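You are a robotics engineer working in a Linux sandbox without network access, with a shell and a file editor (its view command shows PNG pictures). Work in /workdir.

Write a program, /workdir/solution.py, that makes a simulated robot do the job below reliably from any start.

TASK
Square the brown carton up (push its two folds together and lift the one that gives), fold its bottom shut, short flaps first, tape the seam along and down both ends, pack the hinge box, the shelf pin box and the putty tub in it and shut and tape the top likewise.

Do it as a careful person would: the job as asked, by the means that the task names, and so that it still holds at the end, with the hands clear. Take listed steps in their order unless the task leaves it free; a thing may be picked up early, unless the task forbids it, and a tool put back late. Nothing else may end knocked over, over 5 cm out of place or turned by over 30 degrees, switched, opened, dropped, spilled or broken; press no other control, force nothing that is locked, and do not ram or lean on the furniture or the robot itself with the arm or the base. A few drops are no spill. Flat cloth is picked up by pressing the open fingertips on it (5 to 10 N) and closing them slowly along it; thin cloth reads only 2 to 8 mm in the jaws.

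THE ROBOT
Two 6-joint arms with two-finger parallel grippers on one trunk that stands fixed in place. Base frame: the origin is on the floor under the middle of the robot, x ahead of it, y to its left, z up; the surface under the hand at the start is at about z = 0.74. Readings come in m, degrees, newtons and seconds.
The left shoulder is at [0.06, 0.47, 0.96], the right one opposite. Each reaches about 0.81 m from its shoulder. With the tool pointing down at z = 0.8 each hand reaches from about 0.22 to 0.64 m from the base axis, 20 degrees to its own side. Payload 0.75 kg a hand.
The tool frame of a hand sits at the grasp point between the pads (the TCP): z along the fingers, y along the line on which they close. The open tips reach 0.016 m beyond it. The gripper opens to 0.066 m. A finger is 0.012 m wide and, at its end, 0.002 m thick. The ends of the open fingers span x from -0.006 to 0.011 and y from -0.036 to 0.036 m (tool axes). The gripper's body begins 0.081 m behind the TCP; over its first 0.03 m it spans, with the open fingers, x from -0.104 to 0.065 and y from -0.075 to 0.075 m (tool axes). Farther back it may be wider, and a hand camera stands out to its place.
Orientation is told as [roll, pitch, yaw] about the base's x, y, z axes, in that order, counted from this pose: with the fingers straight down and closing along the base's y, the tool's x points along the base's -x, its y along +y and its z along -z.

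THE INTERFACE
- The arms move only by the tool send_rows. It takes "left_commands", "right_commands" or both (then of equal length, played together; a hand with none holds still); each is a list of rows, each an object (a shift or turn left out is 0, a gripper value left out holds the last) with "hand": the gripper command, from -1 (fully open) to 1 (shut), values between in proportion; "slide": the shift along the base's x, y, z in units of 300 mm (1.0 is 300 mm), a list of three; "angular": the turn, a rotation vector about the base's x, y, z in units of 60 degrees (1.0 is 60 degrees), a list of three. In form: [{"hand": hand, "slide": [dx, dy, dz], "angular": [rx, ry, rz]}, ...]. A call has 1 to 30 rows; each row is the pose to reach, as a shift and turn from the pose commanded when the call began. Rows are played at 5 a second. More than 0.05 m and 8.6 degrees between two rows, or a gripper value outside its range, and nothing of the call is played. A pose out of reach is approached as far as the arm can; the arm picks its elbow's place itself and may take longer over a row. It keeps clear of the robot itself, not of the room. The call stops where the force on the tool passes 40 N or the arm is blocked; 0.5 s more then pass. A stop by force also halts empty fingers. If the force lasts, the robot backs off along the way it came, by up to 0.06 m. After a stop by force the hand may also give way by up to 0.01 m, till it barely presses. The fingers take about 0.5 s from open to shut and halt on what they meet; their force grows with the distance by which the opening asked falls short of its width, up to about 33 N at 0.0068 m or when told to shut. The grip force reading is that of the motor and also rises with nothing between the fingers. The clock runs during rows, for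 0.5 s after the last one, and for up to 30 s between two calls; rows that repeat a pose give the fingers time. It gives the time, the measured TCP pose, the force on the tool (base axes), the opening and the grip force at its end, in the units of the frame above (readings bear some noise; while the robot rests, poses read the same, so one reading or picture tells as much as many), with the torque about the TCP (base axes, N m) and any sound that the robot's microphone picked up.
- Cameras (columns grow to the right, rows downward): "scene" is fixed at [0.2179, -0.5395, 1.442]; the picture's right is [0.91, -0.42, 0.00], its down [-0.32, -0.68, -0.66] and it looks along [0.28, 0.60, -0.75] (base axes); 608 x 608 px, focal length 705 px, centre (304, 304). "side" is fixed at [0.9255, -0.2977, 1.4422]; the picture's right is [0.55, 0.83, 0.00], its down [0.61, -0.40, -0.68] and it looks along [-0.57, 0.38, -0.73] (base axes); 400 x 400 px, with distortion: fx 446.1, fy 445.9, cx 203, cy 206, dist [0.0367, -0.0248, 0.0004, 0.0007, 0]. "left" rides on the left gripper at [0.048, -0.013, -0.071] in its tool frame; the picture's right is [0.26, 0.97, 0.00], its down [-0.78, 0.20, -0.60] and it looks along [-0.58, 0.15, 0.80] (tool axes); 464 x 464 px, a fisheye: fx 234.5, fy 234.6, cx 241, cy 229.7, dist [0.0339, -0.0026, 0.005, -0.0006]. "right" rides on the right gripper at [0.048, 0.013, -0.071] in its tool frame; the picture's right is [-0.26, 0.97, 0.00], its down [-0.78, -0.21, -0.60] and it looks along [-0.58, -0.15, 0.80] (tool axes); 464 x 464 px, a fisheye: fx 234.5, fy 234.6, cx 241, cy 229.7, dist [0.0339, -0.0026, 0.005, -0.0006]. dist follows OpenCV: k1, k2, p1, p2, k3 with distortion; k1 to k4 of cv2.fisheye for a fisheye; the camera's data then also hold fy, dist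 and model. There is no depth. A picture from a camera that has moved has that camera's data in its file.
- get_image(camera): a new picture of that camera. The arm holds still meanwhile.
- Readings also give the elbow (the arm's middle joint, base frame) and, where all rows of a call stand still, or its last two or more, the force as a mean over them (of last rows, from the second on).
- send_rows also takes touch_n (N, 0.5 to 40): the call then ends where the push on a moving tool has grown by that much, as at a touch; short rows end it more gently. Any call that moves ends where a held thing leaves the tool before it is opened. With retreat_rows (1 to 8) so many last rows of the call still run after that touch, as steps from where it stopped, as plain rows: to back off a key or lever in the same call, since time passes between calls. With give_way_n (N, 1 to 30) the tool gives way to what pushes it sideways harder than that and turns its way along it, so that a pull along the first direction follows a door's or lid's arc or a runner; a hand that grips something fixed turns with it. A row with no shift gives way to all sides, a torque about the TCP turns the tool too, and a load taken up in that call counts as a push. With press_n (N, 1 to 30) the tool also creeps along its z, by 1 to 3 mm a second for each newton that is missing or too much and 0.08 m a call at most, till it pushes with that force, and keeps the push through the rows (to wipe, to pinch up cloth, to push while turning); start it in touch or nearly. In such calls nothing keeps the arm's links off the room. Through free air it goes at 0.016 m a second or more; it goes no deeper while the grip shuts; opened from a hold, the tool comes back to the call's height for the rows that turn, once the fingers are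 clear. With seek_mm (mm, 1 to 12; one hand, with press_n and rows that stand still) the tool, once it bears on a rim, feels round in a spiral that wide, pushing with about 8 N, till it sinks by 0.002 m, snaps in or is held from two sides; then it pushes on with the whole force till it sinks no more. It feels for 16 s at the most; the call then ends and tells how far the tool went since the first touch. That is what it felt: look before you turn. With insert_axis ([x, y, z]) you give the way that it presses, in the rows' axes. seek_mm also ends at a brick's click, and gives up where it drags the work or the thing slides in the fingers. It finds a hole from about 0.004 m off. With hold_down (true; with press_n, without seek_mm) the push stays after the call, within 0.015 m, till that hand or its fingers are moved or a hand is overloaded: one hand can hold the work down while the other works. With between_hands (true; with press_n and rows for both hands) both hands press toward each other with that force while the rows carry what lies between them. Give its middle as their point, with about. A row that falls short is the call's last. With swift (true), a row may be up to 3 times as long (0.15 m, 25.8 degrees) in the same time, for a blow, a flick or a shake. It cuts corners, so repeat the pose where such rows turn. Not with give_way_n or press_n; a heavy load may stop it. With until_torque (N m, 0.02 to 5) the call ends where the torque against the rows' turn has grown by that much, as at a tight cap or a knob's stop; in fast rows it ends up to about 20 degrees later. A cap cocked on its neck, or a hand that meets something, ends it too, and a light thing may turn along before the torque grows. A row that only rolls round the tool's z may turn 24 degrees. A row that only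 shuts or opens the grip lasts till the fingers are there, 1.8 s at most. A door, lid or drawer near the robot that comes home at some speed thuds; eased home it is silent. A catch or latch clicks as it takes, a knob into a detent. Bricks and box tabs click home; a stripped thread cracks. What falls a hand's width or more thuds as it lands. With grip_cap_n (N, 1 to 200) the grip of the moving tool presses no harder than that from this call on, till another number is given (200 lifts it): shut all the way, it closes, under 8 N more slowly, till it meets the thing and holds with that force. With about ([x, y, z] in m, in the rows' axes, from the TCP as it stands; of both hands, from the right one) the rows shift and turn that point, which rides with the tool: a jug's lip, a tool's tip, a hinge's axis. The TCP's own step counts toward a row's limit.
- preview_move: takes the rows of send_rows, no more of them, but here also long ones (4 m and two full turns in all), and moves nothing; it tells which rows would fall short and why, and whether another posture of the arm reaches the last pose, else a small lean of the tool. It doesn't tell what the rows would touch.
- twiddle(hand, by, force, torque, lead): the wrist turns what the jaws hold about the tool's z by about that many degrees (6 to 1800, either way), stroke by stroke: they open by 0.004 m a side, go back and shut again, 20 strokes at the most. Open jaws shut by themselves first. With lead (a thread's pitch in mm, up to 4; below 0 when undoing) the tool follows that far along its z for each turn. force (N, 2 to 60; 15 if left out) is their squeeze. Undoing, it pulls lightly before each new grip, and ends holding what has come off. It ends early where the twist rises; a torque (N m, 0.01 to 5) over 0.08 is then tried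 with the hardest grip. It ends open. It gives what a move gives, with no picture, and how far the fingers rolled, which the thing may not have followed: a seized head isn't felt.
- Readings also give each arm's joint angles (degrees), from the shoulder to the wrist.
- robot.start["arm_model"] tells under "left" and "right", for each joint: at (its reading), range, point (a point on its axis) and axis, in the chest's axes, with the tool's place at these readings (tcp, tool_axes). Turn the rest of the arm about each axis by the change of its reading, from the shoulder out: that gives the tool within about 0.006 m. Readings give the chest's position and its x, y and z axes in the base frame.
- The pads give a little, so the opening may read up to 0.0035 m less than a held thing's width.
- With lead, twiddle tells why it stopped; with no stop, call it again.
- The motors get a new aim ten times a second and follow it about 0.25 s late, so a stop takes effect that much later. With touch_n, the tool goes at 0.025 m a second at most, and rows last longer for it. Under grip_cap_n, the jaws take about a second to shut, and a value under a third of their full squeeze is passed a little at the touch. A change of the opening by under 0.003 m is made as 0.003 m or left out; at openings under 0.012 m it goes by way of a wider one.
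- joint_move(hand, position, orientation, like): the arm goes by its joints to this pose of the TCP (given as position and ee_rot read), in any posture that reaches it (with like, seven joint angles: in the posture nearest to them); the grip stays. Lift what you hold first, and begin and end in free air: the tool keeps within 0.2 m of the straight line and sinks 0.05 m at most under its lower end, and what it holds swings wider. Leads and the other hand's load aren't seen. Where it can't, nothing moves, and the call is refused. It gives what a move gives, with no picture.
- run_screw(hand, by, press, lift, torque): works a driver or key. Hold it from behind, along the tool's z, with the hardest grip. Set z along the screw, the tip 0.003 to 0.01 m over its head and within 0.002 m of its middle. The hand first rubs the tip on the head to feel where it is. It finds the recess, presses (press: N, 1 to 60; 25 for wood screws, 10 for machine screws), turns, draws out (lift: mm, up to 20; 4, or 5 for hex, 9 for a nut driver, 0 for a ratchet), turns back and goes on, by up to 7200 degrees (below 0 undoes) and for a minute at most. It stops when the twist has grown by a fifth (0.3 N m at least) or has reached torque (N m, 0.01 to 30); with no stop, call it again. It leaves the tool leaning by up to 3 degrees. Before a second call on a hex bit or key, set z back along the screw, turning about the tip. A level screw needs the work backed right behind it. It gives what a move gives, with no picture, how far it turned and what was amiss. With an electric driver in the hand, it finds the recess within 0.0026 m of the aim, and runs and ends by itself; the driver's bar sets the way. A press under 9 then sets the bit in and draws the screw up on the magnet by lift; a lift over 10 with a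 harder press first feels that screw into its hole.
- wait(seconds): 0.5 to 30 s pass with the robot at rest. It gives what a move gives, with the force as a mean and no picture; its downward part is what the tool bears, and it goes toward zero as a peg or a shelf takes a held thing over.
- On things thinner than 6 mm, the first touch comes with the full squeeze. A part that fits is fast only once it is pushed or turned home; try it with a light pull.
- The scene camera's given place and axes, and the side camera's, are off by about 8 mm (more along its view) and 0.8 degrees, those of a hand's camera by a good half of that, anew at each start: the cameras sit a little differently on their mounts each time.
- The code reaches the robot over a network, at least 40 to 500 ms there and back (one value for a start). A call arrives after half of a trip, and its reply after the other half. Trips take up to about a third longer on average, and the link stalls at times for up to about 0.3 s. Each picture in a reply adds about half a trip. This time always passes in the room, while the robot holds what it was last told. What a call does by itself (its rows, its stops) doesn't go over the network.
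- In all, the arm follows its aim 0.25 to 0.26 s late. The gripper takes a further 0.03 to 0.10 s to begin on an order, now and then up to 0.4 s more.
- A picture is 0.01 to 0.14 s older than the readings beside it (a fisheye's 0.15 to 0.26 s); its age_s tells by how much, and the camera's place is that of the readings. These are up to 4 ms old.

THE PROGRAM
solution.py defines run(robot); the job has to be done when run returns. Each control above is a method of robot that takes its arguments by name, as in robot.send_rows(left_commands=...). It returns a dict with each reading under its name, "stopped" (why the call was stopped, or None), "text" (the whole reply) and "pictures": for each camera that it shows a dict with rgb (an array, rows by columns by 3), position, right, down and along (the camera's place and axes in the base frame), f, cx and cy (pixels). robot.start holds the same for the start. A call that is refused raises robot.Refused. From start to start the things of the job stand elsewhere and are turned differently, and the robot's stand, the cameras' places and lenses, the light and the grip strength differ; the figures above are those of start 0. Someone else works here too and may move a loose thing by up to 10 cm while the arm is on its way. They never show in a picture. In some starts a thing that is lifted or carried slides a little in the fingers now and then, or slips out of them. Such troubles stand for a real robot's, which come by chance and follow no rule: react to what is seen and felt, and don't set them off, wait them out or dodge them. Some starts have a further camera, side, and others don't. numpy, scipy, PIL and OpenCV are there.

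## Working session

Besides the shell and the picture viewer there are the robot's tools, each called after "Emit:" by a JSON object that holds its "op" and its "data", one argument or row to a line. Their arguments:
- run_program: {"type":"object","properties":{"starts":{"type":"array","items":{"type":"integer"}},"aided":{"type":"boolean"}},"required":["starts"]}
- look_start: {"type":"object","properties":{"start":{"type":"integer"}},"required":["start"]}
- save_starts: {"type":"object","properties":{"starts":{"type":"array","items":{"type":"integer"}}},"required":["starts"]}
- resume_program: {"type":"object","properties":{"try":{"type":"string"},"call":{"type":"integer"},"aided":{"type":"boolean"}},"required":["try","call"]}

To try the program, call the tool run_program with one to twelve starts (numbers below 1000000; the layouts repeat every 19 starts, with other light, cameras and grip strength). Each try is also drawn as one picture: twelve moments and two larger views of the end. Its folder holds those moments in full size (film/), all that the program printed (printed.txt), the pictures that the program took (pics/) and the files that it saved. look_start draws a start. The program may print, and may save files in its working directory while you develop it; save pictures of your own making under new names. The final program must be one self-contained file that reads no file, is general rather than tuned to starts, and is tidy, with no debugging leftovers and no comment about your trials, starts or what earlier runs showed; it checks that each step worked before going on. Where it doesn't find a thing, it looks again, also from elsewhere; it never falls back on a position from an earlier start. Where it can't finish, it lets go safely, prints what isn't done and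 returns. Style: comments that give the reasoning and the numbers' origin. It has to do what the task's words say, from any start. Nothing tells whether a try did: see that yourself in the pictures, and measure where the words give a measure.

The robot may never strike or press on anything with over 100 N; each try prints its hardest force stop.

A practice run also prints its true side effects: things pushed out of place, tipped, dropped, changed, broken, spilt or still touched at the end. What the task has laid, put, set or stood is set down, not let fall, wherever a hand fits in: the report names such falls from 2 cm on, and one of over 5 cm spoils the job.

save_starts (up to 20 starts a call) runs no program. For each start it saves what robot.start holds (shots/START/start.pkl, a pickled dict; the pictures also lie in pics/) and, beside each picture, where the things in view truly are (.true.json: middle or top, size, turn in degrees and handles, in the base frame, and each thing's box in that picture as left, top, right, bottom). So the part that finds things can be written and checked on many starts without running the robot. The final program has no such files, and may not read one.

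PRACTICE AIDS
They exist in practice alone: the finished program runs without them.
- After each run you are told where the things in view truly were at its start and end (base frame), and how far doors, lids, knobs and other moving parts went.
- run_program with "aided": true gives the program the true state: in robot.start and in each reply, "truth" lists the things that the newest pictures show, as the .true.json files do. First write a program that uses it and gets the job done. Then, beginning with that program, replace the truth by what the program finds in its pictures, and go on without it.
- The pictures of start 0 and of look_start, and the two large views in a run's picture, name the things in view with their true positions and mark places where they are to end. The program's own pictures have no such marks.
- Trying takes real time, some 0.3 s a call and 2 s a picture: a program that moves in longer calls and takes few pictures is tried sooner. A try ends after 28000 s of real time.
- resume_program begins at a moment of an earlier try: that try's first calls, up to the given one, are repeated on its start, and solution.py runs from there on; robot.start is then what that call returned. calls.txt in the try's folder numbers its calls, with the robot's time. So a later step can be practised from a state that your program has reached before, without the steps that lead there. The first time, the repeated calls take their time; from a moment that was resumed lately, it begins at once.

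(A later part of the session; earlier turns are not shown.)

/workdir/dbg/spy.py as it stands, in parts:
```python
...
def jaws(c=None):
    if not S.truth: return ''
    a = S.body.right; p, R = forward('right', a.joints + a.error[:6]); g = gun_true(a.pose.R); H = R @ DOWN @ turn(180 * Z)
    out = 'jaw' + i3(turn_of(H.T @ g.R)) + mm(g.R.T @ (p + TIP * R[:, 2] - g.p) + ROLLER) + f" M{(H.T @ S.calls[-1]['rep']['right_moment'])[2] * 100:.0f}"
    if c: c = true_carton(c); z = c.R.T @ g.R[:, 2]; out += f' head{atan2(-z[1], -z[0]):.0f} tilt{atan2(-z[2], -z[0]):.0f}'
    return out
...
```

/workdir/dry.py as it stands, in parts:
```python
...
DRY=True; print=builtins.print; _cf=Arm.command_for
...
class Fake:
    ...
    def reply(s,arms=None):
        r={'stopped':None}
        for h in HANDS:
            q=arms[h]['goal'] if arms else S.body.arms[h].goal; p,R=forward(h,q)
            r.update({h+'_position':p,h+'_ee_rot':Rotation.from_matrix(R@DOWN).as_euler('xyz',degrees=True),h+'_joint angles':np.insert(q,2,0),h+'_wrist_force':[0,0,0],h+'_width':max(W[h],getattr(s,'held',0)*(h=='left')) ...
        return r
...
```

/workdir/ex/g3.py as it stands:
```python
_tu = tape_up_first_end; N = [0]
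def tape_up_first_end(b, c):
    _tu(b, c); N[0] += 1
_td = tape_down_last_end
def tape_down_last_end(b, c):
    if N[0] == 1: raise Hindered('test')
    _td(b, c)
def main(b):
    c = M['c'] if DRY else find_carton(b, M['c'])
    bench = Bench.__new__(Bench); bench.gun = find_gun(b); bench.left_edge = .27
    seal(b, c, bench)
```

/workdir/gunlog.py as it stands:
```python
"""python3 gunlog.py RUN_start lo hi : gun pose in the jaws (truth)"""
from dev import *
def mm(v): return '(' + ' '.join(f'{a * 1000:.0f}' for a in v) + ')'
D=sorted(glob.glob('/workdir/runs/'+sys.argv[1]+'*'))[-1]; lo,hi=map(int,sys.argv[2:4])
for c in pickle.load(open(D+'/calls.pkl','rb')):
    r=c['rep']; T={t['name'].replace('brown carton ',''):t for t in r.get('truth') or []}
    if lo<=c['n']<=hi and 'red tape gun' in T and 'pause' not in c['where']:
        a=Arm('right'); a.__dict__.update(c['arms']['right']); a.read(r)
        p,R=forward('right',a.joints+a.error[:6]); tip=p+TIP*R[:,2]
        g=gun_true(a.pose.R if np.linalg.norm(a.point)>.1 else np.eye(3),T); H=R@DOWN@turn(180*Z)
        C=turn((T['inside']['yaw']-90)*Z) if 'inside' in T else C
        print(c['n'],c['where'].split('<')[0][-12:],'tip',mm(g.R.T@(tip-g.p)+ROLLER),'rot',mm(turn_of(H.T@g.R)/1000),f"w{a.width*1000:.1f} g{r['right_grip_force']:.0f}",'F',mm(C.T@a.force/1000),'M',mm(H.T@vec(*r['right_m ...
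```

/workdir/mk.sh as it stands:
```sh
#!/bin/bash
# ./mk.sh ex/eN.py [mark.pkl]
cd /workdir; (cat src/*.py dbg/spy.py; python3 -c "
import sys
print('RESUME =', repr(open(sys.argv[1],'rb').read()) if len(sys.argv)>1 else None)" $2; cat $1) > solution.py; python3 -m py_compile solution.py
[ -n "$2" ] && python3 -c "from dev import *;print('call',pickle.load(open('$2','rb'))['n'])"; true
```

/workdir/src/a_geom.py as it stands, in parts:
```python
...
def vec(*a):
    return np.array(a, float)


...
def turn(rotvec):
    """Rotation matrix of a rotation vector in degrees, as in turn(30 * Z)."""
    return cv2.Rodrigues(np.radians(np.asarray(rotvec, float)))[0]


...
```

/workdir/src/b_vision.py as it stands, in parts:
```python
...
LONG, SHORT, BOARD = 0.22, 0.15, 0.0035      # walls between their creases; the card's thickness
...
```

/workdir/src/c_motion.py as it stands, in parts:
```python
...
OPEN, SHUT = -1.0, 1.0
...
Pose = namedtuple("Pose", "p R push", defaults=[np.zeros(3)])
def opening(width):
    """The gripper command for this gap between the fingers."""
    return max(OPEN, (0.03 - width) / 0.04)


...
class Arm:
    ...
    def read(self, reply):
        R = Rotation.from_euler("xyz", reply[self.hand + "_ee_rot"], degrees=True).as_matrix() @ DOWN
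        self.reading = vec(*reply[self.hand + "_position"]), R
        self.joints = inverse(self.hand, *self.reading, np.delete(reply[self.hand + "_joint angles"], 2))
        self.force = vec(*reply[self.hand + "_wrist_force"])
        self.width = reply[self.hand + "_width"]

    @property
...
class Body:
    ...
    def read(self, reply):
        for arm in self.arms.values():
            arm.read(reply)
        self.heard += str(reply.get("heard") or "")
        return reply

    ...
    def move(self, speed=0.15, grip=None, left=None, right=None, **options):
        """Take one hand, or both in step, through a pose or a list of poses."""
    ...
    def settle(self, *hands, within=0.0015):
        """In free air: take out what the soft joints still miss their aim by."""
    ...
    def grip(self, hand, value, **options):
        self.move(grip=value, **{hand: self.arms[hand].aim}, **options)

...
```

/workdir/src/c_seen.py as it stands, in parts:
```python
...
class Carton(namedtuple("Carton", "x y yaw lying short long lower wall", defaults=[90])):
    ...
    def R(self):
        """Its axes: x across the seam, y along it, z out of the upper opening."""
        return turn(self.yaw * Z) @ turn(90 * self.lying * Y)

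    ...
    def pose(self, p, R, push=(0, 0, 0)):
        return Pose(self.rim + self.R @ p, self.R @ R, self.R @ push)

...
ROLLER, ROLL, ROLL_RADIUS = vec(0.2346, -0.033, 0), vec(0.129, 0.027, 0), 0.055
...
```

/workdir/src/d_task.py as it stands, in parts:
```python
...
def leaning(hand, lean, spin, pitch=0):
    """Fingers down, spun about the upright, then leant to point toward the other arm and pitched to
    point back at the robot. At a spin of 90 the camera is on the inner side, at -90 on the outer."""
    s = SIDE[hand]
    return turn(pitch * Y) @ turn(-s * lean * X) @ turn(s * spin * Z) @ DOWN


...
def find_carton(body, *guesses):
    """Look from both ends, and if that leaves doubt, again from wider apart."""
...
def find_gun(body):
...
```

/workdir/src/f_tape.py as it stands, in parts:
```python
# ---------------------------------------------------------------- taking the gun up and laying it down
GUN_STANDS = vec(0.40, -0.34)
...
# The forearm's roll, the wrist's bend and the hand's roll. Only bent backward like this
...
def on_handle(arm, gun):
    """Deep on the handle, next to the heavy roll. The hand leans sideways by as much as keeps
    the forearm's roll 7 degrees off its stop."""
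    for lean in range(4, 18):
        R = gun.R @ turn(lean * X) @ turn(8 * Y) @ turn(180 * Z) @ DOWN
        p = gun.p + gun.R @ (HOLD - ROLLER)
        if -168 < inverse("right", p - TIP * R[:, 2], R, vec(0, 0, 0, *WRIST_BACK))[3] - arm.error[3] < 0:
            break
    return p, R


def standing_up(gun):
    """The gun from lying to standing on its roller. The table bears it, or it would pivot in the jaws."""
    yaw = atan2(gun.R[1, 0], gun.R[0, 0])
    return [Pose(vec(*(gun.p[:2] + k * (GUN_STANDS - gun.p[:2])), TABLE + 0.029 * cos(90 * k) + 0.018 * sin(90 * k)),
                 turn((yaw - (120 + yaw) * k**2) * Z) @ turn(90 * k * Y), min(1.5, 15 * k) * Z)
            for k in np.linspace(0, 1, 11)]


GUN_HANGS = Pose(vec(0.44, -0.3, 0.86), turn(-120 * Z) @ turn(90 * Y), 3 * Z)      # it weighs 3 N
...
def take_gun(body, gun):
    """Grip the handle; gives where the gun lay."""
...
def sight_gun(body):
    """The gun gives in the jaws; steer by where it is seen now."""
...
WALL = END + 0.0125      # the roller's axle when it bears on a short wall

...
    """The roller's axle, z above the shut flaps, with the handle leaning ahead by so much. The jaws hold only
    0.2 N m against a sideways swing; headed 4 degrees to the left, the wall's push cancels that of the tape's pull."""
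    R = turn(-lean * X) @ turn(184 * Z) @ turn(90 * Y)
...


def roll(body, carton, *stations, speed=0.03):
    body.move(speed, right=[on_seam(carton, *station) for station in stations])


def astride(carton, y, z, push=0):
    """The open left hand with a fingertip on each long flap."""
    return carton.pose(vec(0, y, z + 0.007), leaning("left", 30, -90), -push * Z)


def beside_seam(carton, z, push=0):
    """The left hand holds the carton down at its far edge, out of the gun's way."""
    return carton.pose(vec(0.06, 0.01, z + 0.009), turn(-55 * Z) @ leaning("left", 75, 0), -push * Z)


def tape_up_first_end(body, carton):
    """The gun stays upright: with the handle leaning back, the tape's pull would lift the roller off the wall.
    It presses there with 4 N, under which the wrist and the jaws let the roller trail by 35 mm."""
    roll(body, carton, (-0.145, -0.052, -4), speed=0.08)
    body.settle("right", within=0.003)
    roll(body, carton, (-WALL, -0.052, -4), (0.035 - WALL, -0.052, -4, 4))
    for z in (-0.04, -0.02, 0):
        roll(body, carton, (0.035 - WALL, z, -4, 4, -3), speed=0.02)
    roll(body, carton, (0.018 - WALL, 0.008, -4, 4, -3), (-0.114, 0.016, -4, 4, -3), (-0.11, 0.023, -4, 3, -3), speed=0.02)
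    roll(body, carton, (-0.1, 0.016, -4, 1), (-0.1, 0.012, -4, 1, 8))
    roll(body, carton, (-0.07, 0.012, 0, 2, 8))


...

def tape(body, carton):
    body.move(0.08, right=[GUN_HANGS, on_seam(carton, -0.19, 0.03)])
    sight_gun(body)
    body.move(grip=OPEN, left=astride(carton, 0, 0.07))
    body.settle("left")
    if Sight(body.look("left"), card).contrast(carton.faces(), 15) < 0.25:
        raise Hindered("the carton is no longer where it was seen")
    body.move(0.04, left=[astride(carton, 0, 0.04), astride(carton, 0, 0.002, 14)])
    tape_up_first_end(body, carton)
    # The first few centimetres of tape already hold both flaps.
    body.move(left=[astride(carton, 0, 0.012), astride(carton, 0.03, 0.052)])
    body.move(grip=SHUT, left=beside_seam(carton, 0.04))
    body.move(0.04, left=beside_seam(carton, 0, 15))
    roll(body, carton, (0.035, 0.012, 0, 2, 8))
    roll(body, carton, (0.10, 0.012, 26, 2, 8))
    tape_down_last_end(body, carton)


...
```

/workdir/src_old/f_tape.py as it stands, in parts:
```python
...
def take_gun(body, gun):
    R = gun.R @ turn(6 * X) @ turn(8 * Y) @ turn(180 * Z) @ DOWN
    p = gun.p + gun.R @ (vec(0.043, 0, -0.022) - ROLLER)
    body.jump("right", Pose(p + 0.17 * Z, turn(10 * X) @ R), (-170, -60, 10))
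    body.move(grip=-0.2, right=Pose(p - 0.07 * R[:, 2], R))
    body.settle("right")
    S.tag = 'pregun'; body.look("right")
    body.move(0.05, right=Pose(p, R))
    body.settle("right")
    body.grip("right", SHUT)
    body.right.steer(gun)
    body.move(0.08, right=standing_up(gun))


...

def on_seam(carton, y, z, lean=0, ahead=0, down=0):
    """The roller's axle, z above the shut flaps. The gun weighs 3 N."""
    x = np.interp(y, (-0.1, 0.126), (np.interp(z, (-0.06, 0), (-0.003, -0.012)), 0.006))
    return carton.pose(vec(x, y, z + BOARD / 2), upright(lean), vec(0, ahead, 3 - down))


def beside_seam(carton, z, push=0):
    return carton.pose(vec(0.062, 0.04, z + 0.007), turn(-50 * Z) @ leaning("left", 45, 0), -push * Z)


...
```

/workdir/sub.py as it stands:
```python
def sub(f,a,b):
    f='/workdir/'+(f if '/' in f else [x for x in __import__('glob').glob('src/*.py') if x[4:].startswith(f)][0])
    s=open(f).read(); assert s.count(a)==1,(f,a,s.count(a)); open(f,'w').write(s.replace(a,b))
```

```bash
cd /workdir
python3 - <<'E'
from sub import sub
sub('f_','def on_seam(carton, y, z, lean=0, ahead=0, down=0):','def on_seam(carton, y, z, lean=0, ahead=0, down=0, twist=0):')
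sub('f_','''    return carton.pose(vec(0.002, y, z + BOARD / 2), R, vec(0, ahead, 3 - down))''','''    wrung = R @ turn(-twist * Z)
    return carton.pose(vec(0.002, y, z + BOARD / 2) + (wrung - R) @ (ROLLER - HOLD), wrung, vec(0, ahead, 3 - down))''')
sub('f_','vec(0.043, 0, -0.022) - ROLLER','HOLD - ROLLER')
sub('f_','GUN_STANDS = vec(0.40, -0.34)','GUN_STANDS = vec(0.40, -0.34)\nHOLD = vec(0.044, 0, -0.025)')
sub('f_','''carton.pose(vec(0.062, 0.04, z + 0.007), turn(-50 * Z) @ leaning("left", 45, 0), -push * Z)''','''carton.pose(vec(0.06, 0.01, z + 0.009), turn(-55 * Z) @ leaning("left", 75, 0), -push * Z)''')
sub('dbg/spy.py',"""+ ROLLER)
    if c:""","""+ ROLLER) + f" M{(H.T @ S.calls[-1]['rep']['right_moment'])[2] * 100:.0f}"
    if c:""")
E
cat > ex/g2.py <<'E'
def main(b):
    c = M['c'] if DRY else find_carton(b, M['c'])
    gun = find_gun(b)
    b.grip('right', OPEN, grip_cap_n=23)
    gun = take_gun(b, gun)
    b.move(0.08, right=standing_up(gun))
    b.move(0.08, right=[GUN_HANGS, on_seam(c, -0.19, 0.03)])
    sight_gun(b)
    b.move(grip=OPEN, left=astride(c, 0, 0.07))
    b.settle("left")
    b.move(0.04, left=[astride(c, 0, 0.04), astride(c, 0, 0.002, 14)])
    roll(b, c, (-0.14, -0.065, -5), speed=.06)
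    roll(b, c, (-WALL, -0.065, -5), (-WALL, -0.065, -5, 5))
    for t in 8, 14, 18, 22, 26, 30, 35:
        roll(b, c, (-WALL, -0.065, -5, 5, 0, t), speed=.05)
    for z in -.045, -.025, -.01:
        roll(b, c, (-WALL, z, -5, 5, 0, 28))
    roll(b, c, (-WALL, -.01, -5, 5), (-0.14, -0.01, -5), speed=.06)
E
./mk.sh ex/g2.py runs/054_start5/mark_126.pkl && python3 dry.py | tail -8
```

```text
call 126
<130> take_gun:4<main:4 R lim5 4
<131> take_gun:9<main:4 R lim5 5
<132> grip:1<take_gun:11 R lim5 8
<133> main:5<run:10 R lim5 7, Rgun/table 2
<134> main:5<run:10 Rgun/table 6
<146> main:14<run:10 hands:finger 17
<147> main:16<run:10 hands:finger 21
time 50 calls 150
```

Emit:
{"op": "resume_program", "data": {
  "try": "054_start5",
  "call": 126,
  "aided": true
}}

```text
start 5: the program ran to its end; ended at 296 s after 13 calls; force stops 1, the hardest at 48 N; side effects: carton tape gun is still touched; picture: runs/059_start5/film.png
truly, at the start (base frame, m): hinge box middle [0.45, 0.321, 0.77], turned -87.0 degrees; brown carton inside top [0.395, -0.131, 0.818], turned 87.0 degrees; shelf pin box middle [0.361, 0.31, 0.767], turned -79.0 degrees; putty tub middle [0.276, 0.3, 0.772], turned -83.0 degrees; returns board middle [0.365, 0.311, 0.746], turned -83.0 degrees; brown carton left top flap middle [0.263, -0.158, 0.748], turned to 0.0 degrees (shut 90.0, open 0.0); brown carton front top flap middle [0.262, -0.123, 0.742], turned to 0.0 degrees (shut 90.0, open 0.0); brown carton right wall middle [0.361, 0.057, 0.744], turned to 2.0 degrees (shut 90.0, open 0.0); brown carton left wall middle [0.348, -0.163, 0.748], turned to 2.0 degrees (shut 90.0, open 0.0); brown carton right top flap middle [0.276, 0.062, 0.744], turned to -0.0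 degrees (shut 90.0, open 0.0); brown carton back top flap middle [0.27, 0.027, 0.751], turned to 0.0 degrees (shut 90.0, open 0.0); brown carton back wall middle [0.359, 0.022, 0.751], turned to 178.0 degrees (shut 90.0, open 0.0); brown carton back bottom flap middle [0.448, 0.016, 0.751], turned to 0.0 degrees (shut 90.0, open 0.0); brown carton left bottom flap middle [0.433, -0.168, 0.748], turned to 0.0 degrees (shut 90.0, open 0.0); brown carton front bottom flap middle [0.439, -0.133, 0.742], turned to 0.0 degrees (shut 90.0, open 0.0); red tape gun middle [0.438, -0.333, 0.769], turned 5.0 degrees
truly, at the end (base frame, m): brown carton middle [0.448, 0.042, 0.866], turned 130.0 degrees; hinge box middle [0.45, 0.321, 0.77], turned -87.0 degrees; brown carton inside top [0.389, -0.008, 0.911], turned 130.0 degrees; shelf pin box middle [0.361, 0.31, 0.767], turned -79.0 degrees; putty tub middle [0.276, 0.3, 0.772], turned -83.0 degrees; red tape gun middle [0.449, -0.326, 0.769], turned 5.0 degrees; brown carton front bottom flap middle [0.425, 0.023, 0.942], turned to 50.0 degrees (shut 90.0, open 0.0); brown carton right bottom flap middle [0.341, 0.048, 0.915], turned to 86.9 degrees (shut 90.0, open 0.0); brown carton right wall middle [0.316, 0.077, 0.866], turned to 89.9 degrees (shut 90.0, open 0.0); brown carton left top flap middle [0.462, -0.093, 0.782], turned to 0.0 degrees (shut 90.0, open 0.0); brown carton back bottom flap middle [0.353, -0.039, 0.942], turned to 49.2 degrees (shut 90.0, open 0.0); brown carton left wall middle [0.462, -0.093, 0.866], turned to 89.9 degrees (shut 90.0, open 0.0); brown carton left bottom flap middle [0.437, -0.064, 0.915], turned to 86.9 degrees (shut 90.0, open 0.0); brown carton back top flap middle [0.331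, -0.057, 0.778], turned to 1.2 degrees (shut 90.0, open 0.0); brown carton back wall middle [0.331, -0.058, 0.866], turned to 90.1 degrees (shut 90.0, open 0.0); brown carton right top flap middle [0.317, 0.077, 0.782], turned to -0.0 degrees (shut 90.0, open 0.0)
truly, parts that move: brown carton left top flap turns from 90 (shut) to 0 (open) degrees: 0 at the start, 0 to 0 on the way, 0 at the end; brown carton front top flap turns from 90 (shut) to 0 (open) degrees: 0 at the start, -0.1 to 0 on the way, -0.1 at the end; brown carton right wall turns from 90 (shut) to 0 (open) degrees: 2 at the start, 2 to 89.9 on the way, 89.9 at the end; brown carton left wall turns from 90 (shut) to 0 (open) degrees: 2 at the start, 2 to 89.9 on the way, 89.9 at the end; brown carton right top flap turns from 90 (shut) to 0 (open) degrees: -0 at the start, -0 to -0 on the way, -0 at the end; brown carton back top flap turns from 90 (shut) to 0 (open) degrees: 0 at the start, 0 to 1.2 on the way, 1.2 at the end; brown carton back wall turns from 90 (shut) to 0 (open) degrees: 178 at the start, 90.1 to 178 on the way, 90.1 at the end; brown carton back bottom flap turns from 90 (shut) to 0 (open) degrees: 0 at the start, 0 to 49.2 on the way, 49.2 at the end
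[139] EXC Hindered('stopped in row 7 (right hand): the force on the tool passed its limit at 48 N (the readings are from after the stop); the commanded pose is now the measured one') ['main:1528', 'take_gun:1152', 'move:456', 'call:421']
```

```bash
cd /workdir && cut -c1-150 runs/059*/log.txt | head -75; python3 gunlog.py 059 152 155
```

```text
[130] main:1 (387 -7) 40  s85 l50 w90 err(-2 1 -0) q0.75 BB=49 FB=50 LB=87 RB=87
[133] find_gun:3 (580 -370) 5 q0.81 err(-3 1 -0)
[138] take_gun:5 (582 -371) 4 q0.78 err(-2 0 -0)
[139] STOP take_gun:9<main:4 stopped in row 7 (right hand): the force on the tool passed its limit at 48 N (the readings are from
[139] EXC Hindered('stopped in row 7 (right hand): the force on the tool passed its limit at 48 N (the readings are from after the stop); the commande
```

```bash
cd /workdir && sed -i 's/HOLD = vec(0.044, 0, -0.025)/HOLD = vec(0.043, 0, -0.021)/' src/f_tape.py && ./mk.sh ex/g2.py runs/054_start5/mark_126.pkl; python3 gunlog.py 059 139 139
```

```text
call 126
139 take_gun:9 tip (49 -7 14) rot (-12 -4 -1) w41.4 g2 F (1 0 3) M (20 -24 -1) 
```

Emit:
{"op": "resume_program", "data": {
  "try": "054_start5",
  "call": 126,
  "aided": true
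}}

```text
start 5: the program ran to its end; ended at 296 s after 13 calls; force stops 1, the hardest at 46 N; side effects: carton tape gun is still touched; picture: runs/060_start5/film.png
truly, at the start (base frame, m): hinge box middle [0.45, 0.321, 0.77], turned -87.0 degrees; brown carton inside top [0.395, -0.131, 0.818], turned 87.0 degrees; shelf pin box middle [0.361, 0.31, 0.767], turned -79.0 degrees; putty tub middle [0.276, 0.3, 0.772], turned -83.0 degrees; returns board middle [0.365, 0.311, 0.746], turned -83.0 degrees; brown carton left top flap middle [0.263, -0.158, 0.748], turned to 0.0 degrees (shut 90.0, open 0.0); brown carton front top flap middle [0.262, -0.123, 0.742], turned to 0.0 degrees (shut 90.0, open 0.0); brown carton right wall middle [0.361, 0.057, 0.744], turned to 2.0 degrees (shut 90.0, open 0.0); brown carton left wall middle [0.348, -0.163, 0.748], turned to 2.0 degrees (shut 90.0, open 0.0); brown carton right top flap middle [0.276, 0.062, 0.744], turned to -0.0 degrees (shut 90.0, open 0.0); brown carton back top flap middle [0.27, 0.027, 0.751], turned to 0.0 degrees (shut 90.0, open 0.0); brown carton back wall middle [0.359, 0.022, 0.751], turned to 178.0 degrees (shut 90.0, open 0.0); brown carton back bottom flap middle [0.448, 0.016, 0.751], turned to 0.0 degrees (shut 90.0, open 0.0); brown carton left bottom flap middle [0.433, -0.168, 0.748], turned to 0.0 degrees (shut 90.0, open 0.0); brown carton front bottom flap middle [0.439, -0.133, 0.742], turned to 0.0 degrees (shut 90.0, open 0.0); red tape gun middle [0.438, -0.333, 0.769], turned 5.0 degrees
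truly, at the end (base frame, m): brown carton middle [0.448, 0.042, 0.866], turned 130.0 degrees; hinge box middle [0.45, 0.321, 0.77], turned -87.0 degrees; brown carton inside top [0.389, -0.008, 0.911], turned 130.0 degrees; shelf pin box middle [0.361, 0.31, 0.767], turned -79.0 degrees; putty tub middle [0.276, 0.3, 0.772], turned -83.0 degrees; red tape gun middle [0.449, -0.326, 0.769], turned 5.0 degrees; brown carton front bottom flap middle [0.425, 0.023, 0.942], turned to 50.0 degrees (shut 90.0, open 0.0); brown carton right bottom flap middle [0.341, 0.048, 0.915], turned to 86.9 degrees (shut 90.0, open 0.0); brown carton right wall middle [0.316, 0.077, 0.866], turned to 89.9 degrees (shut 90.0, open 0.0); brown carton left top flap middle [0.462, -0.093, 0.782], turned to 0.0 degrees (shut 90.0, open 0.0); brown carton back bottom flap middle [0.353, -0.039, 0.942], turned to 49.2 degrees (shut 90.0, open 0.0); brown carton left wall middle [0.462, -0.093, 0.866], turned to 89.9 degrees (shut 90.0, open 0.0); brown carton left bottom flap middle [0.437, -0.064, 0.915], turned to 86.9 degrees (shut 90.0, open 0.0); brown carton back top flap middle [0.331, -0.057, 0.778], turned to 1.2 degrees (shut 90.0, open 0.0); brown carton back wall middle [0.331, -0.058, 0.866], turned to 90.1 degrees (shut 90.0, open 0.0); brown carton right top flap middle [0.317, 0.077, 0.782], turned to -0.0 degrees (shut 90.0, open 0.0)
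truly, parts that move: brown carton left top flap turns from 90 (shut) to 0 (open) degrees: 0 at the start, 0 to 0 on the way, 0 at the end; brown carton front top flap turns from 90 (shut) to 0 (open) degrees: 0 at the start, -0.1 to 0 on the way, -0.1 at the end; brown carton right wall turns from 90 (shut) to 0 (open) degrees: 2 at the start, 2 to 89.9 on the way, 89.9 at the end; brown carton left wall turns from 90 (shut) to 0 (open) degrees: 2 at the start, 2 to 89.9 on the way, 89.9 at the end; brown carton right top flap turns from 90 (shut) to 0 (open) degrees: -0 at the start, -0 to -0 on the way, -0 at the end; brown carton back top flap turns from 90 (shut) to 0 (open) degrees: 0 at the start, 0 to 1.2 on the way, 1.2 at the end; brown carton back wall turns from 90 (shut) to 0 (open) degrees: 178 at the start, 90.1 to 178 on the way, 90.1 at the end; brown carton back bottom flap turns from 90 (shut) to 0 (open) degrees: 0 at the start, 0 to 49.2 on the way, 49.2 at the end
[139] EXC Hindered('stopped in row 7 (right hand): the force on the tool passed its limit at 46 N (the readings are from after the stop); the commanded pose is now the measured one') ['main:1528', 'take_gun:1152', 'move:456', 'call:421']
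```

```bash
cd /workdir && cut -c1-150 runs/060*/log.txt | tail -n +4; python3 gunlog.py 060 152 160 | cut -c1-100
```

```text
[139] STOP take_gun:9<main:4 stopped in row 7 (right hand): the force on the tool passed its limit at 46 N (the readings are from
[139] EXC Hindered('stopped in row 7 (right hand): the force on the tool passed its limit at 46 N (the readings are from after the stop); the commande
```

```bash
cd /workdir && python3 - <<'E'
from sub import sub
sub('f_','''    body.move(grip=opening(0.04), right=Pose(p - 0.07 * R[:, 2], R))''','''    body.move(grip=opening(0.044), right=Pose(p + 0.07 * Z, R))''')
sub('f_','''    body.move(0.05, right=[Pose(p - 0.05 * R[:, 2], R), Pose(p, R)])
    body.settle("right")
''','''    for up in 0.045, 0:
        body.move(0.035, right=Pose(p + up * Z, R))
        body.settle("right")
''')
sub('f_','''    body.grip("right", opening(0.04))''','''    body.grip("right", opening(0.044))''')
sub('f_','''[Pose(p - 0.07 * R[:, 2], R), Pose(vec(*p[:2], max(p[2], 0.92))''','''[Pose(p + 0.07 * Z, R), Pose(vec(*p[:2], max(p[2], 0.92))''')
sub('f_','-0.021)','-0.022)')
E
./mk.sh ex/g2.py runs/054_start5/mark_126.pkl
```

```text
call 126
```

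Emit:
{"op": "resume_program", "data": {
  "try": "054_start5",
  "call": 126,
  "aided": true
}}

```text
start 5: the program ran to its end; ended at 346 s after 38 calls; force stops 0; side effects: return carton back bottom is still touched; return carton front bottom is still touched; carton tape gun is still touched; picture: runs/061_start5/film.png
truly, at the start (base frame, m): hinge box middle [0.45, 0.321, 0.77], turned -87.0 degrees; brown carton inside top [0.395, -0.131, 0.818], turned 87.0 degrees; shelf pin box middle [0.361, 0.31, 0.767], turned -79.0 degrees; putty tub middle [0.276, 0.3, 0.772], turned -83.0 degrees; returns board middle [0.365, 0.311, 0.746], turned -83.0 degrees; brown carton left top flap middle [0.263, -0.158, 0.748], turned to 0.0 degrees (shut 90.0, open 0.0); brown carton front top flap middle [0.262, -0.123, 0.742], turned to 0.0 degrees (shut 90.0, open 0.0); brown carton right wall middle [0.361, 0.057, 0.744], turned to 2.0 degrees (shut 90.0, open 0.0); brown carton left wall middle [0.348, -0.163, 0.748], turned to 2.0 degrees (shut 90.0, open 0.0); brown carton right top flap middle [0.276, 0.062, 0.744], turned to -0.0 degrees (shut 90.0, open 0.0); brown carton back top flap middle [0.27, 0.027, 0.751], turned to 0.0 degrees (shut 90.0, open 0.0); brown carton back wall middle [0.359, 0.022, 0.751], turned to 178.0 degrees (shut 90.0, open 0.0); brown carton back bottom flap middle [0.448, 0.016, 0.751], turned to 0.0 degrees (shut 90.0, open 0.0); brown carton left bottom flap middle [0.433, -0.168, 0.748], turned to 0.0 degrees (shut 90.0, open 0.0); brown carton front bottom flap middle [0.439, -0.133, 0.742], turned to 0.0 degrees (shut 90.0, open 0.0); red tape gun middle [0.438, -0.333, 0.769], turned 5.0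 degrees
truly, at the end (base frame, m): brown carton middle [0.447, 0.042, 0.866], turned 130.0 degrees; hinge box middle [0.45, 0.321, 0.77], turned -87.0 degrees; brown carton inside top [0.389, -0.008, 0.911], turned 130.0 degrees; shelf pin box middle [0.361, 0.31, 0.767], turned -79.0 degrees; putty tub middle [0.276, 0.3, 0.772], turned -83.0 degrees; brown carton back bottom flap middle [0.36, -0.033, 0.917], turned to 90.3 degrees (shut 90.0, open 0.0); brown carton front bottom flap middle [0.418, 0.017, 0.917], turned to 90.2 degrees (shut 90.0, open 0.0); brown carton right bottom flap middle [0.341, 0.048, 0.913], turned to 90.0 degrees (shut 90.0, open 0.0); red tape gun middle [0.524, -0.159, 1.032], turned 102.0 degrees; brown carton left bottom flap middle [0.437, -0.064, 0.913], turned to 90.0 degrees (shut 90.0, open 0.0); brown carton back wall middle [0.33, -0.058, 0.866], turned to 90.0 degrees (shut 90.0, open 0.0); brown carton right wall middle [0.316, 0.077, 0.866], turned to 90.0 degrees (shut 90.0, open 0.0); brown carton left wall middle [0.461, -0.093, 0.866], turned to 90.0 degrees (shut 90.0, open 0.0); brown carton back top flap middle [0.331, -0.058, 0.778], turned to 1.4 degrees (shut 90.0, open 0.0); brown carton front top flap middle [0.447, 0.042, 0.778], turned to -0.2 degrees (shut 90.0, open 0.0); brown carton right top flap middle [0.316, 0.077, 0.782], turned to -0.0 degrees (shut 90.0, open 0.0)
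truly, parts that move: brown carton left top flap turns from 90 (shut) to 0 (open) degrees: 0 at the start, 0 to 0 on the way, 0 at the end; brown carton front top flap turns from 90 (shut) to 0 (open) degrees: 0 at the start, -0.2 to 0 on the way, -0.2 at the end; brown carton right wall turns from 90 (shut) to 0 (open) degrees: 2 at the start, 2 to 90 on the way, 90 at the end; brown carton left wall turns from 90 (shut) to 0 (open) degrees: 2 at the start, 2 to 90 on the way, 90 at the end; brown carton right top flap turns from 90 (shut) to 0 (open) degrees: -0 at the start, -0 to -0 on the way, -0 at the end; brown carton back top flap turns from 90 (shut) to 0 (open) degrees: 0 at the start, 0 to 1.4 on the way, 1.4 at the end; brown carton back wall turns from 90 (shut) to 0 (open) degrees: 178 at the start, 90 to 178 on the way, 90 at the end; brown carton back bottom flap turns from 90 (shut) to 0 (open) degrees: 0 at the start, 0 to 90.3 on the way, 90.3 at the end
[164]   roll (-140 -10) (11 -141 -24) -5 slip (13 -4 -12) jaw(1 -2 1)(33 -6 -23) M-7 head2 tilt3
```

```bash
cd /workdir && cut -c1-150 runs/061*/log.txt | tail -n +4; python3 gunlog.py 061 156 162 | cut -c1-100
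```

```text
[149]     main:7 gun moved (2 -3 -16) q0.62 err(-2 -6 -1)
[152]   roll (-140 -65) (-2 -142 -67) -6 slip (-3 -4 -1) jaw(-8 -5 -1)(42 -4 -25) M-8 head11 tilt1 
[153]   roll (-126 -65) (-7 -127 -75) -4 slip (-5 -7 -2) jaw(-9 -5 0)(42 -3 -26) M40 head13 tilt-0 
[154]   roll (-126 -65) (-3 -125 -76) -4 slip (2 -22 -8) jaw(-4 -4 6)(41 -5 -25) M72 head8 tilt0 
[155]   roll (-126 -65) (-1 -126 -77) -5 slip (4 -35 -15) jaw(-3 -4 10)(40 -5 -25) M87 head6 tilt0 
[156]   roll (-126 -65) (-2 -126 -76) -6 slip (4 -44 -20) jaw(-5 -4 13)(40 -4 -25) M96 head7 tilt1 
[157]   roll (-126 -65) (3 -126 -76) -6 slip (8 -51 -26) jaw(-1 -3 16)(39 -5 -24) M104 head3 tilt1 
[158]   roll (-126 -65) (2 -125 -75) -7 slip (8 -57 -30) jaw(-1 -3 18)(39 -5 -24) M120 head2 tilt1 
[159]   roll (-126 -65) (2 -126 -76) -7 slip (8 -65 -37) jaw(-2 -3 21)(38 -4 -24) M128 head3 tilt1 
[160]   roll (-126 -65) (2 -125 -75) -9 slip (8 -65 -41) jaw(-0 -3 22)(38 -5 -24) M166 head1 tilt0 
[161]   roll (-126 -45) (2 -126 -57) -7 slip (8 -67 -40) jaw(-3 -3 22)(38 -4 -24) M82 head4 tilt1 
[162]   roll (-126 -25) (1 -127 -39) -7 slip (8 -68 -40) jaw(-3 -3 22)(37 -4 -24) M85 head5 tilt1 rip
[163]   roll (-126 -10) (4 -126 -22) -7 slip (10 -67 -40) jaw(-1 -3 22)(37 -6 -24) M86 head2 tilt1 
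[164]   roll (-140 -10) (11 -141 -24) -5 slip (13 -4 -12) jaw(1 -2 1)(33 -6 -23) M-7 head2 tilt3 
156 main:14 tip (40 -4 -25) rot (-5 -4 13) w24.9 g28 F (5 -6 -9) M (-17 6 96) 
157 main:14 tip (39 -5 -24) rot (-1 -3 16) w25.9 g28 F (6 -6 -9) M (-15 5 104) 
158 main:14 tip (39 -5 -24) rot (-1 -3 18) w27.0 g28 F (5 -6 -7) M (1 -2 120) 
159 main:14 tip (38 -4 -24) rot (-2 -3 21) w28.0 g28 F (4 -8 -8) M (-3 1 128) 
160 main:14 tip (38 -5 -24) rot (-0 -3 22) w28.5 g28 F (7 -8 -10) M (-23 24 166) 
161 main:16 tip (38 -4 -24) rot (-3 -3 22) w28.6 g28 F (2 -6 -10) M (-13 18 82) 
162 main:16 tip (37 -4 -24) rot (-3 -3 22) w28.6 g28 F (2 -5 -10) M (-14 20 85) rip
```

```bash
cd /workdir
python3 - <<'E'
from sub import sub
sub('c_motion','''        self.force = vec(*reply[self.hand + "_wrist_force"])
''','''        self.force = vec(*reply[self.hand + "_wrist_force"])
        self.twist = vec(*reply[self.hand + "_moment"]) @ R[:, 2]
''')
s=open('src/f_tape.py').read()
a=s.index('def tape_up_first_end'); b=s.index('def tape(body')
s=s[:a]+'''def wring(body, carton, y, z, lean):
    """Press the roller on a short wall by rolling the hand; gives the rest of that station. Tape takes from
    4 N on; 1.05 N m make 6 N. The handle pries the jaws apart, so a weak grip has to roll farther."""
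    sense = -np.sign(y)
    roll(body, carton, (y, z, lean), (y, z, lean, 5 * sense))
    for twist in range(12, 33, 4):
        roll(body, carton, (y, z, lean, 5 * sense, 0, sense * twist), speed=0.05)
        if abs(body.right.twist) > 1.05:
            break
    return lean, 5 * sense, 0, sense * twist


def tape_up_first_end(body, carton):
    roll(body, carton, (-0.145, -0.056, 2), speed=0.08)
    body.settle("right", within=0.003)
    roll(body, carton, (-WALL, 0.008, *wring(body, carton, -WALL, -0.056, 2)), speed=0.02)
    roll(body, carton, (-WALL, 0.003, 2, 3), (-0.13, 0.003, 2), (-0.13, 0.035), (-0.1, 0.035), speed=0.06)
    sight_gun(body)
    roll(body, carton, (-0.1, 0.02))
    body.settle("right", within=0.003)
    roll(body, carton, (-0.1, 0.012), (-0.104, 0.012, 0, 0, 8))
    roll(body, carton, (-0.07, 0.012, 0, 0, 8))


def tape_down_last_end(body, carton):
    """Leaning by 55 degrees the roller bears on the wall; raising the handle brings the blade down and cuts."""
    roll(body, carton, (0.11, 0.012, 20), (0.11, 0.025, 20), (0.135, 0.025, 55), (0.138, -0.01, 55), speed=0.05)
    body.settle("right", within=0.003)
    pressing = wring(body, carton, WALL, -0.01, 55)
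    for z in -.03, -.056:
        roll(body, carton, (WALL, z, *pressing), speed=0.02)
    roll(body, carton, (WALL, -0.056, 36, *pressing[1:]))
    roll(body, carton, (WALL, -0.056, 45, -3), (0.137, -0.056, 45), speed=0.05)


'''+s[b:]
s=s.replace('(0.035, 0.012, 0, 2, 8))\n    roll(body, carton, (0.10, 0.012, 26, 2, 8))','(0.0, 0.012, 10, 0, 8))\n    roll(body, carton, (0.108, 0.012, 14, 0, 8))')
open('src/f_tape.py','w').write(s)
E
./mk.sh ex/g3.py runs/054_start5/mark_126.pkl && python3 dry.py | tail -12
```

```text
call 126
[127] EXC KeyError('left_moment') ['main:1547', 'find_gun:811', 'move:457', 'call:414', 'read:407', 'read:333']
time 2 calls 127
```

Emit:
{"op": "resume_program", "data": {
  "try": "054_start5",
  "call": 126,
  "aided": true
}}

```text
start 5: the program ran to its end; ended at 672 s after 198 calls; force stops 0; side effects: none; picture: runs/062_start5/film.png
truly, at the start (base frame, m): hinge box middle [0.45, 0.321, 0.77], turned -87.0 degrees; brown carton inside top [0.395, -0.131, 0.818], turned 87.0 degrees; shelf pin box middle [0.361, 0.31, 0.767], turned -79.0 degrees; putty tub middle [0.276, 0.3, 0.772], turned -83.0 degrees; returns board middle [0.365, 0.311, 0.746], turned -83.0 degrees; brown carton left top flap middle [0.263, -0.158, 0.748], turned to 0.0 degrees (shut 90.0, open 0.0); brown carton front top flap middle [0.262, -0.123, 0.742], turned to 0.0 degrees (shut 90.0, open 0.0); brown carton right wall middle [0.361, 0.057, 0.744], turned to 2.0 degrees (shut 90.0, open 0.0); brown carton left wall middle [0.348, -0.163, 0.748], turned to 2.0 degrees (shut 90.0, open 0.0); brown carton right top flap middle [0.276, 0.062, 0.744], turned to -0.0 degrees (shut 90.0, open 0.0); brown carton back top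 flap middle [0.27, 0.027, 0.751], turned to 0.0 degrees (shut 90.0, open 0.0); brown carton back wall middle [0.359, 0.022, 0.751], turned to 178.0 degrees (shut 90.0, open 0.0); brown carton back bottom flap middle [0.448, 0.016, 0.751], turned to 0.0 degrees (shut 90.0, open 0.0); brown carton left bottom flap middle [0.433, -0.168, 0.748], turned to 0.0 degrees (shut 90.0, open 0.0); brown carton front bottom flap middle [0.439, -0.133, 0.742], turned to 0.0 degrees (shut 90.0, open 0.0); red tape gun middle [0.438, -0.333, 0.769], turned 5.0 degrees
truly, at the end (base frame, m): brown carton middle [0.422, 0.018, 0.866], turned 130.0 degrees; hinge box middle [0.45, 0.321, 0.77], turned -87.0 degrees; brown carton inside top [0.363, -0.031, 0.911], turned 130.0 degrees; shelf pin box middle [0.361, 0.31, 0.767], turned -79.0 degrees; putty tub middle [0.276, 0.3, 0.772], turned -83.0 degrees; brown carton right bottom flap middle [0.316, 0.025, 0.913], turned to 89.9 degrees (shut 90.0, open 0.0); brown carton right wall middle [0.291, 0.054, 0.866], turned to 90.0 degrees (shut 90.0, open 0.0); brown carton left bottom flap middle [0.411, -0.088, 0.913], turned to 89.9 degrees (shut 90.0, open 0.0); brown carton left wall middle [0.436, -0.117, 0.866], turned to 90.0 degrees (shut 90.0, open 0.0); brown carton front bottom flap middle [0.393, -0.006, 0.917], turned to 90.2 degrees (shut 90.0, open 0.0); brown carton back bottom flap middle [0.334, -0.056, 0.917], turned to 90.2 degrees (shut 90.0, open 0.0); brown carton right top flap middle [0.291, 0.054, 0.782], turned to 0.0 degrees (shut 90.0, open 0.0); brown carton left top flap middle [0.435, -0.116, 0.782], turned to 0.7 degrees (shut 90.0, open 0.0); brown carton back wall middle [0.305, -0.081, 0.866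], turned to 90.0 degrees (shut 90.0, open 0.0); red tape gun middle [0.33, -0.272, 0.769], turned -132.0 degrees; brown carton front top flap middle [0.422, 0.019, 0.778], turned to -0.4 degrees (shut 90.0, open 0.0)
truly, parts that move: brown carton left top flap turns from 90 (shut) to 0 (open) degrees: 0 at the start, 0 to 0.7 on the way, 0.7 at the end; brown carton front top flap turns from 90 (shut) to 0 (open) degrees: 0 at the start, -0.4 to 0.5 on the way, -0.4 at the end; brown carton right wall turns from 90 (shut) to 0 (open) degrees: 2 at the start, 2 to 90.1 on the way, 90 at the end; brown carton left wall turns from 90 (shut) to 0 (open) degrees: 2 at the start, 2 to 90.1 on the way, 90 at the end; brown carton right top flap turns from 90 (shut) to 0 (open) degrees: -0 at the start, -0 to -0 on the way, 0 at the end; brown carton back top flap turns from 90 (shut) to 0 (open) degrees: 0 at the start, 0 to 2 on the way, 1.4 at the end; brown carton back wall turns from 90 (shut) to 0 (open) degrees: 178 at the start, 89.9 to 178 on the way, 90 at the end; brown carton back bottom flap turns from 90 (shut) to 0 (open) degrees: 0 at the start, 0 to 90.3 on the way, 90.2 at the end
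[319] EXC Unfinished('the tape does not cover the whole seam') ['main:1548', 'seal:1310']
```

```bash
cd /workdir && cut -c1-150 runs/062*/log.txt | sed 's/slip ([^)]*) //; s/  roll//' | tail -n +5 | head -62
```

```text
[147] STOP seal:8<main:3 stopped in row 23 (right hand): the held thing left the tool; the commanded pose is now the measured
[147] PRINT Backing off: stopped in row 23 (right hand): the held thing left the tool; the commanded pose is now the measured one
[152]     lay_gun_down:10 gun moved (6 -5 -7) q0.59 err(-1 -4 -4)
[161] seal:13 (386 -6) 39  s85 l50 w90 err(-4 2 -1) q0.77 BB=49 FB=50 LB=87 RB=87
[164] find_gun:3 (578 -362) 2 q0.80 err(-2 2 0)
[168] take_gun:5 (578 -362) 2 q0.77 err(-2 1 0)
[179]     tape:2 gun moved (2 1 -20) q0.62 err(-1 -5 -5)
[186]  (-145 -56) (-6 -141 -61) 1 jaw(-6 -3 -1)(42 -5 -25) M-13 head10 tilt-0 
[189]  (-126 -56) (-5 -127 -62) 4 jaw(-8 -3 0)(41 -4 -26) M27 head12 tilt-1 
[190]  (-126 -56) (-2 -125 -64) 2 jaw(-6 -3 8)(40 -4 -25) M89 head8 tilt0 
[191]  (-126 -56) (-2 -126 -66) 2 jaw(-5 -2 12)(39 -4 -25) M85 head8 tilt0 
[192]  (-126 -56) (3 -126 -67) 2 jaw(-1 -1 15)(39 -6 -25) M102 head3 tilt1 
[193]  (-126 -56) (2 -124 -67) 1 jaw(-2 -1 17)(38 -5 -24) M112 head3 tilt1 
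[194]  (-126 8) (3 -126 -1) 1 jaw(-2 -1 18)(38 -5 -25) M90 head4 tilt1 rip, rip
[195]  (-100 35) (9 -98 16) 0 jaw(-2 1 1)(35 -5 -25) M-7 head5 tilt3 
[197]     tape_up_first_end:5 gun moved (9 -3 -17) q0.52 err(-2 -9 -4)
[198]  (-100 20) (-6 -102 12) -1 jaw(-0 1 0)(35 -6 -25) M-10 head4 tilt-1 
[200]  (-104 12) (-6 -106 11) -1 jaw(-1 1 -0)(35 -5 -25) M-30 head4 tilt0 
[201]  (-70 12) (-6 -72 11) -1 jaw(2 0 -0)(35 -7 -24) M-18 head1 tilt-1 rip
[205]  (0 12) (-5 -8 11) 10 jaw(-0 0 -0)(34 -6 -25) M9 head3 tilt-1 rip, rip
[206]  (108 12) (-2 93 11) 16 jaw(2 1 0)(34 -6 -25) M35 head1 tilt-1 rip, rip, rip
[206] PRINT Backing off: test
[208]  (-170 75) (-10 -171 71) -1 jaw(-0 0 -0)(35 -6 -25) M-12 head3 tilt-1 snap
[213]     lay_gun_down:10 gun moved (-0 -0 1) q0.54 err(-1 -6 -1)
[214] REFUSED lay_gun_down:11<seal:11 row 19 steps farther than a row can; nothing moved
[214] PRINT Backing off: row 19 steps farther than a row can; nothing moved
[219]     lay_gun_down:10 gun moved (18 3 -56) q0.35 err(9 -2 -23)
[220] REFUSED lay_gun_down:11<seal:11 row 19 steps farther than a row can; nothing moved
[220] PRINT Backing off: row 19 steps farther than a row can; nothing moved
[225]     lay_gun_down:10 gun moved (65 -1 -74) q0.32 err(7 9 -27)
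[226] REFUSED lay_gun_down:11<seal:11 row 12 steps farther than a row can; nothing moved
[226] PRINT Backing off: row 12 steps farther than a row can; nothing moved
[235] seal:13 (383 11) 37  s90 l85 w90 err(-3 2 -2) q0.74 
[239] BARE [14, 15, 16]
[243] MOVED red tape gun (325 -264 769) (326 -270 769) t 0 shove:9<shift:12
[248] shift:13 (471 54) 39  s90 l85 w90 err(-0 1 0) q0.74 
[261] shift:13 (500 4) -1  s90 l85 w90 err(-2 3 -1) q0.73 
[274] shift:13 (376 4) 0  s90 l85 w90 err(-3 2 -1) q0.73 
[280] MOVED red tape gun (326 -270 769) (330 -272 769) t 0 overlook:1<find_carton:3
[283] shift:13 (361 -29) 40  s90 l85 w90 err(-3 3 -0) q0.73 
[286] find_gun:3 (193 -339) -132 q0.85 err(-5 4 -0)
[287] REFUSED take_gun:4<seal:5 row 3 steps farther than a row can; nothing moved
[287] PRINT Backing off: row 3 steps farther than a row can; nothing moved
[297] seal:13 (360 -29) 40  s90 l85 w90 err(-3 3 -0) q0.73 
[301] BARE [14, 15, 16]
[304] find_gun:3 (194 -340) -132 q0.86 err(-4 4 -0)
[305] REFUSED take_gun:4<seal:5 row 3 steps farther than a row can; nothing moved
[305] PRINT Backing off: row 3 steps farther than a row can; nothing moved
[315] seal:13 (360 -29) 39  s90 l80 w90 err(-4 3 -1) q0.72 
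[319] BARE [14, 15, 16]
[319] EXC Unfinished('the tape does not cover the whole seam') ['main:1548', 'seal:1310']
```

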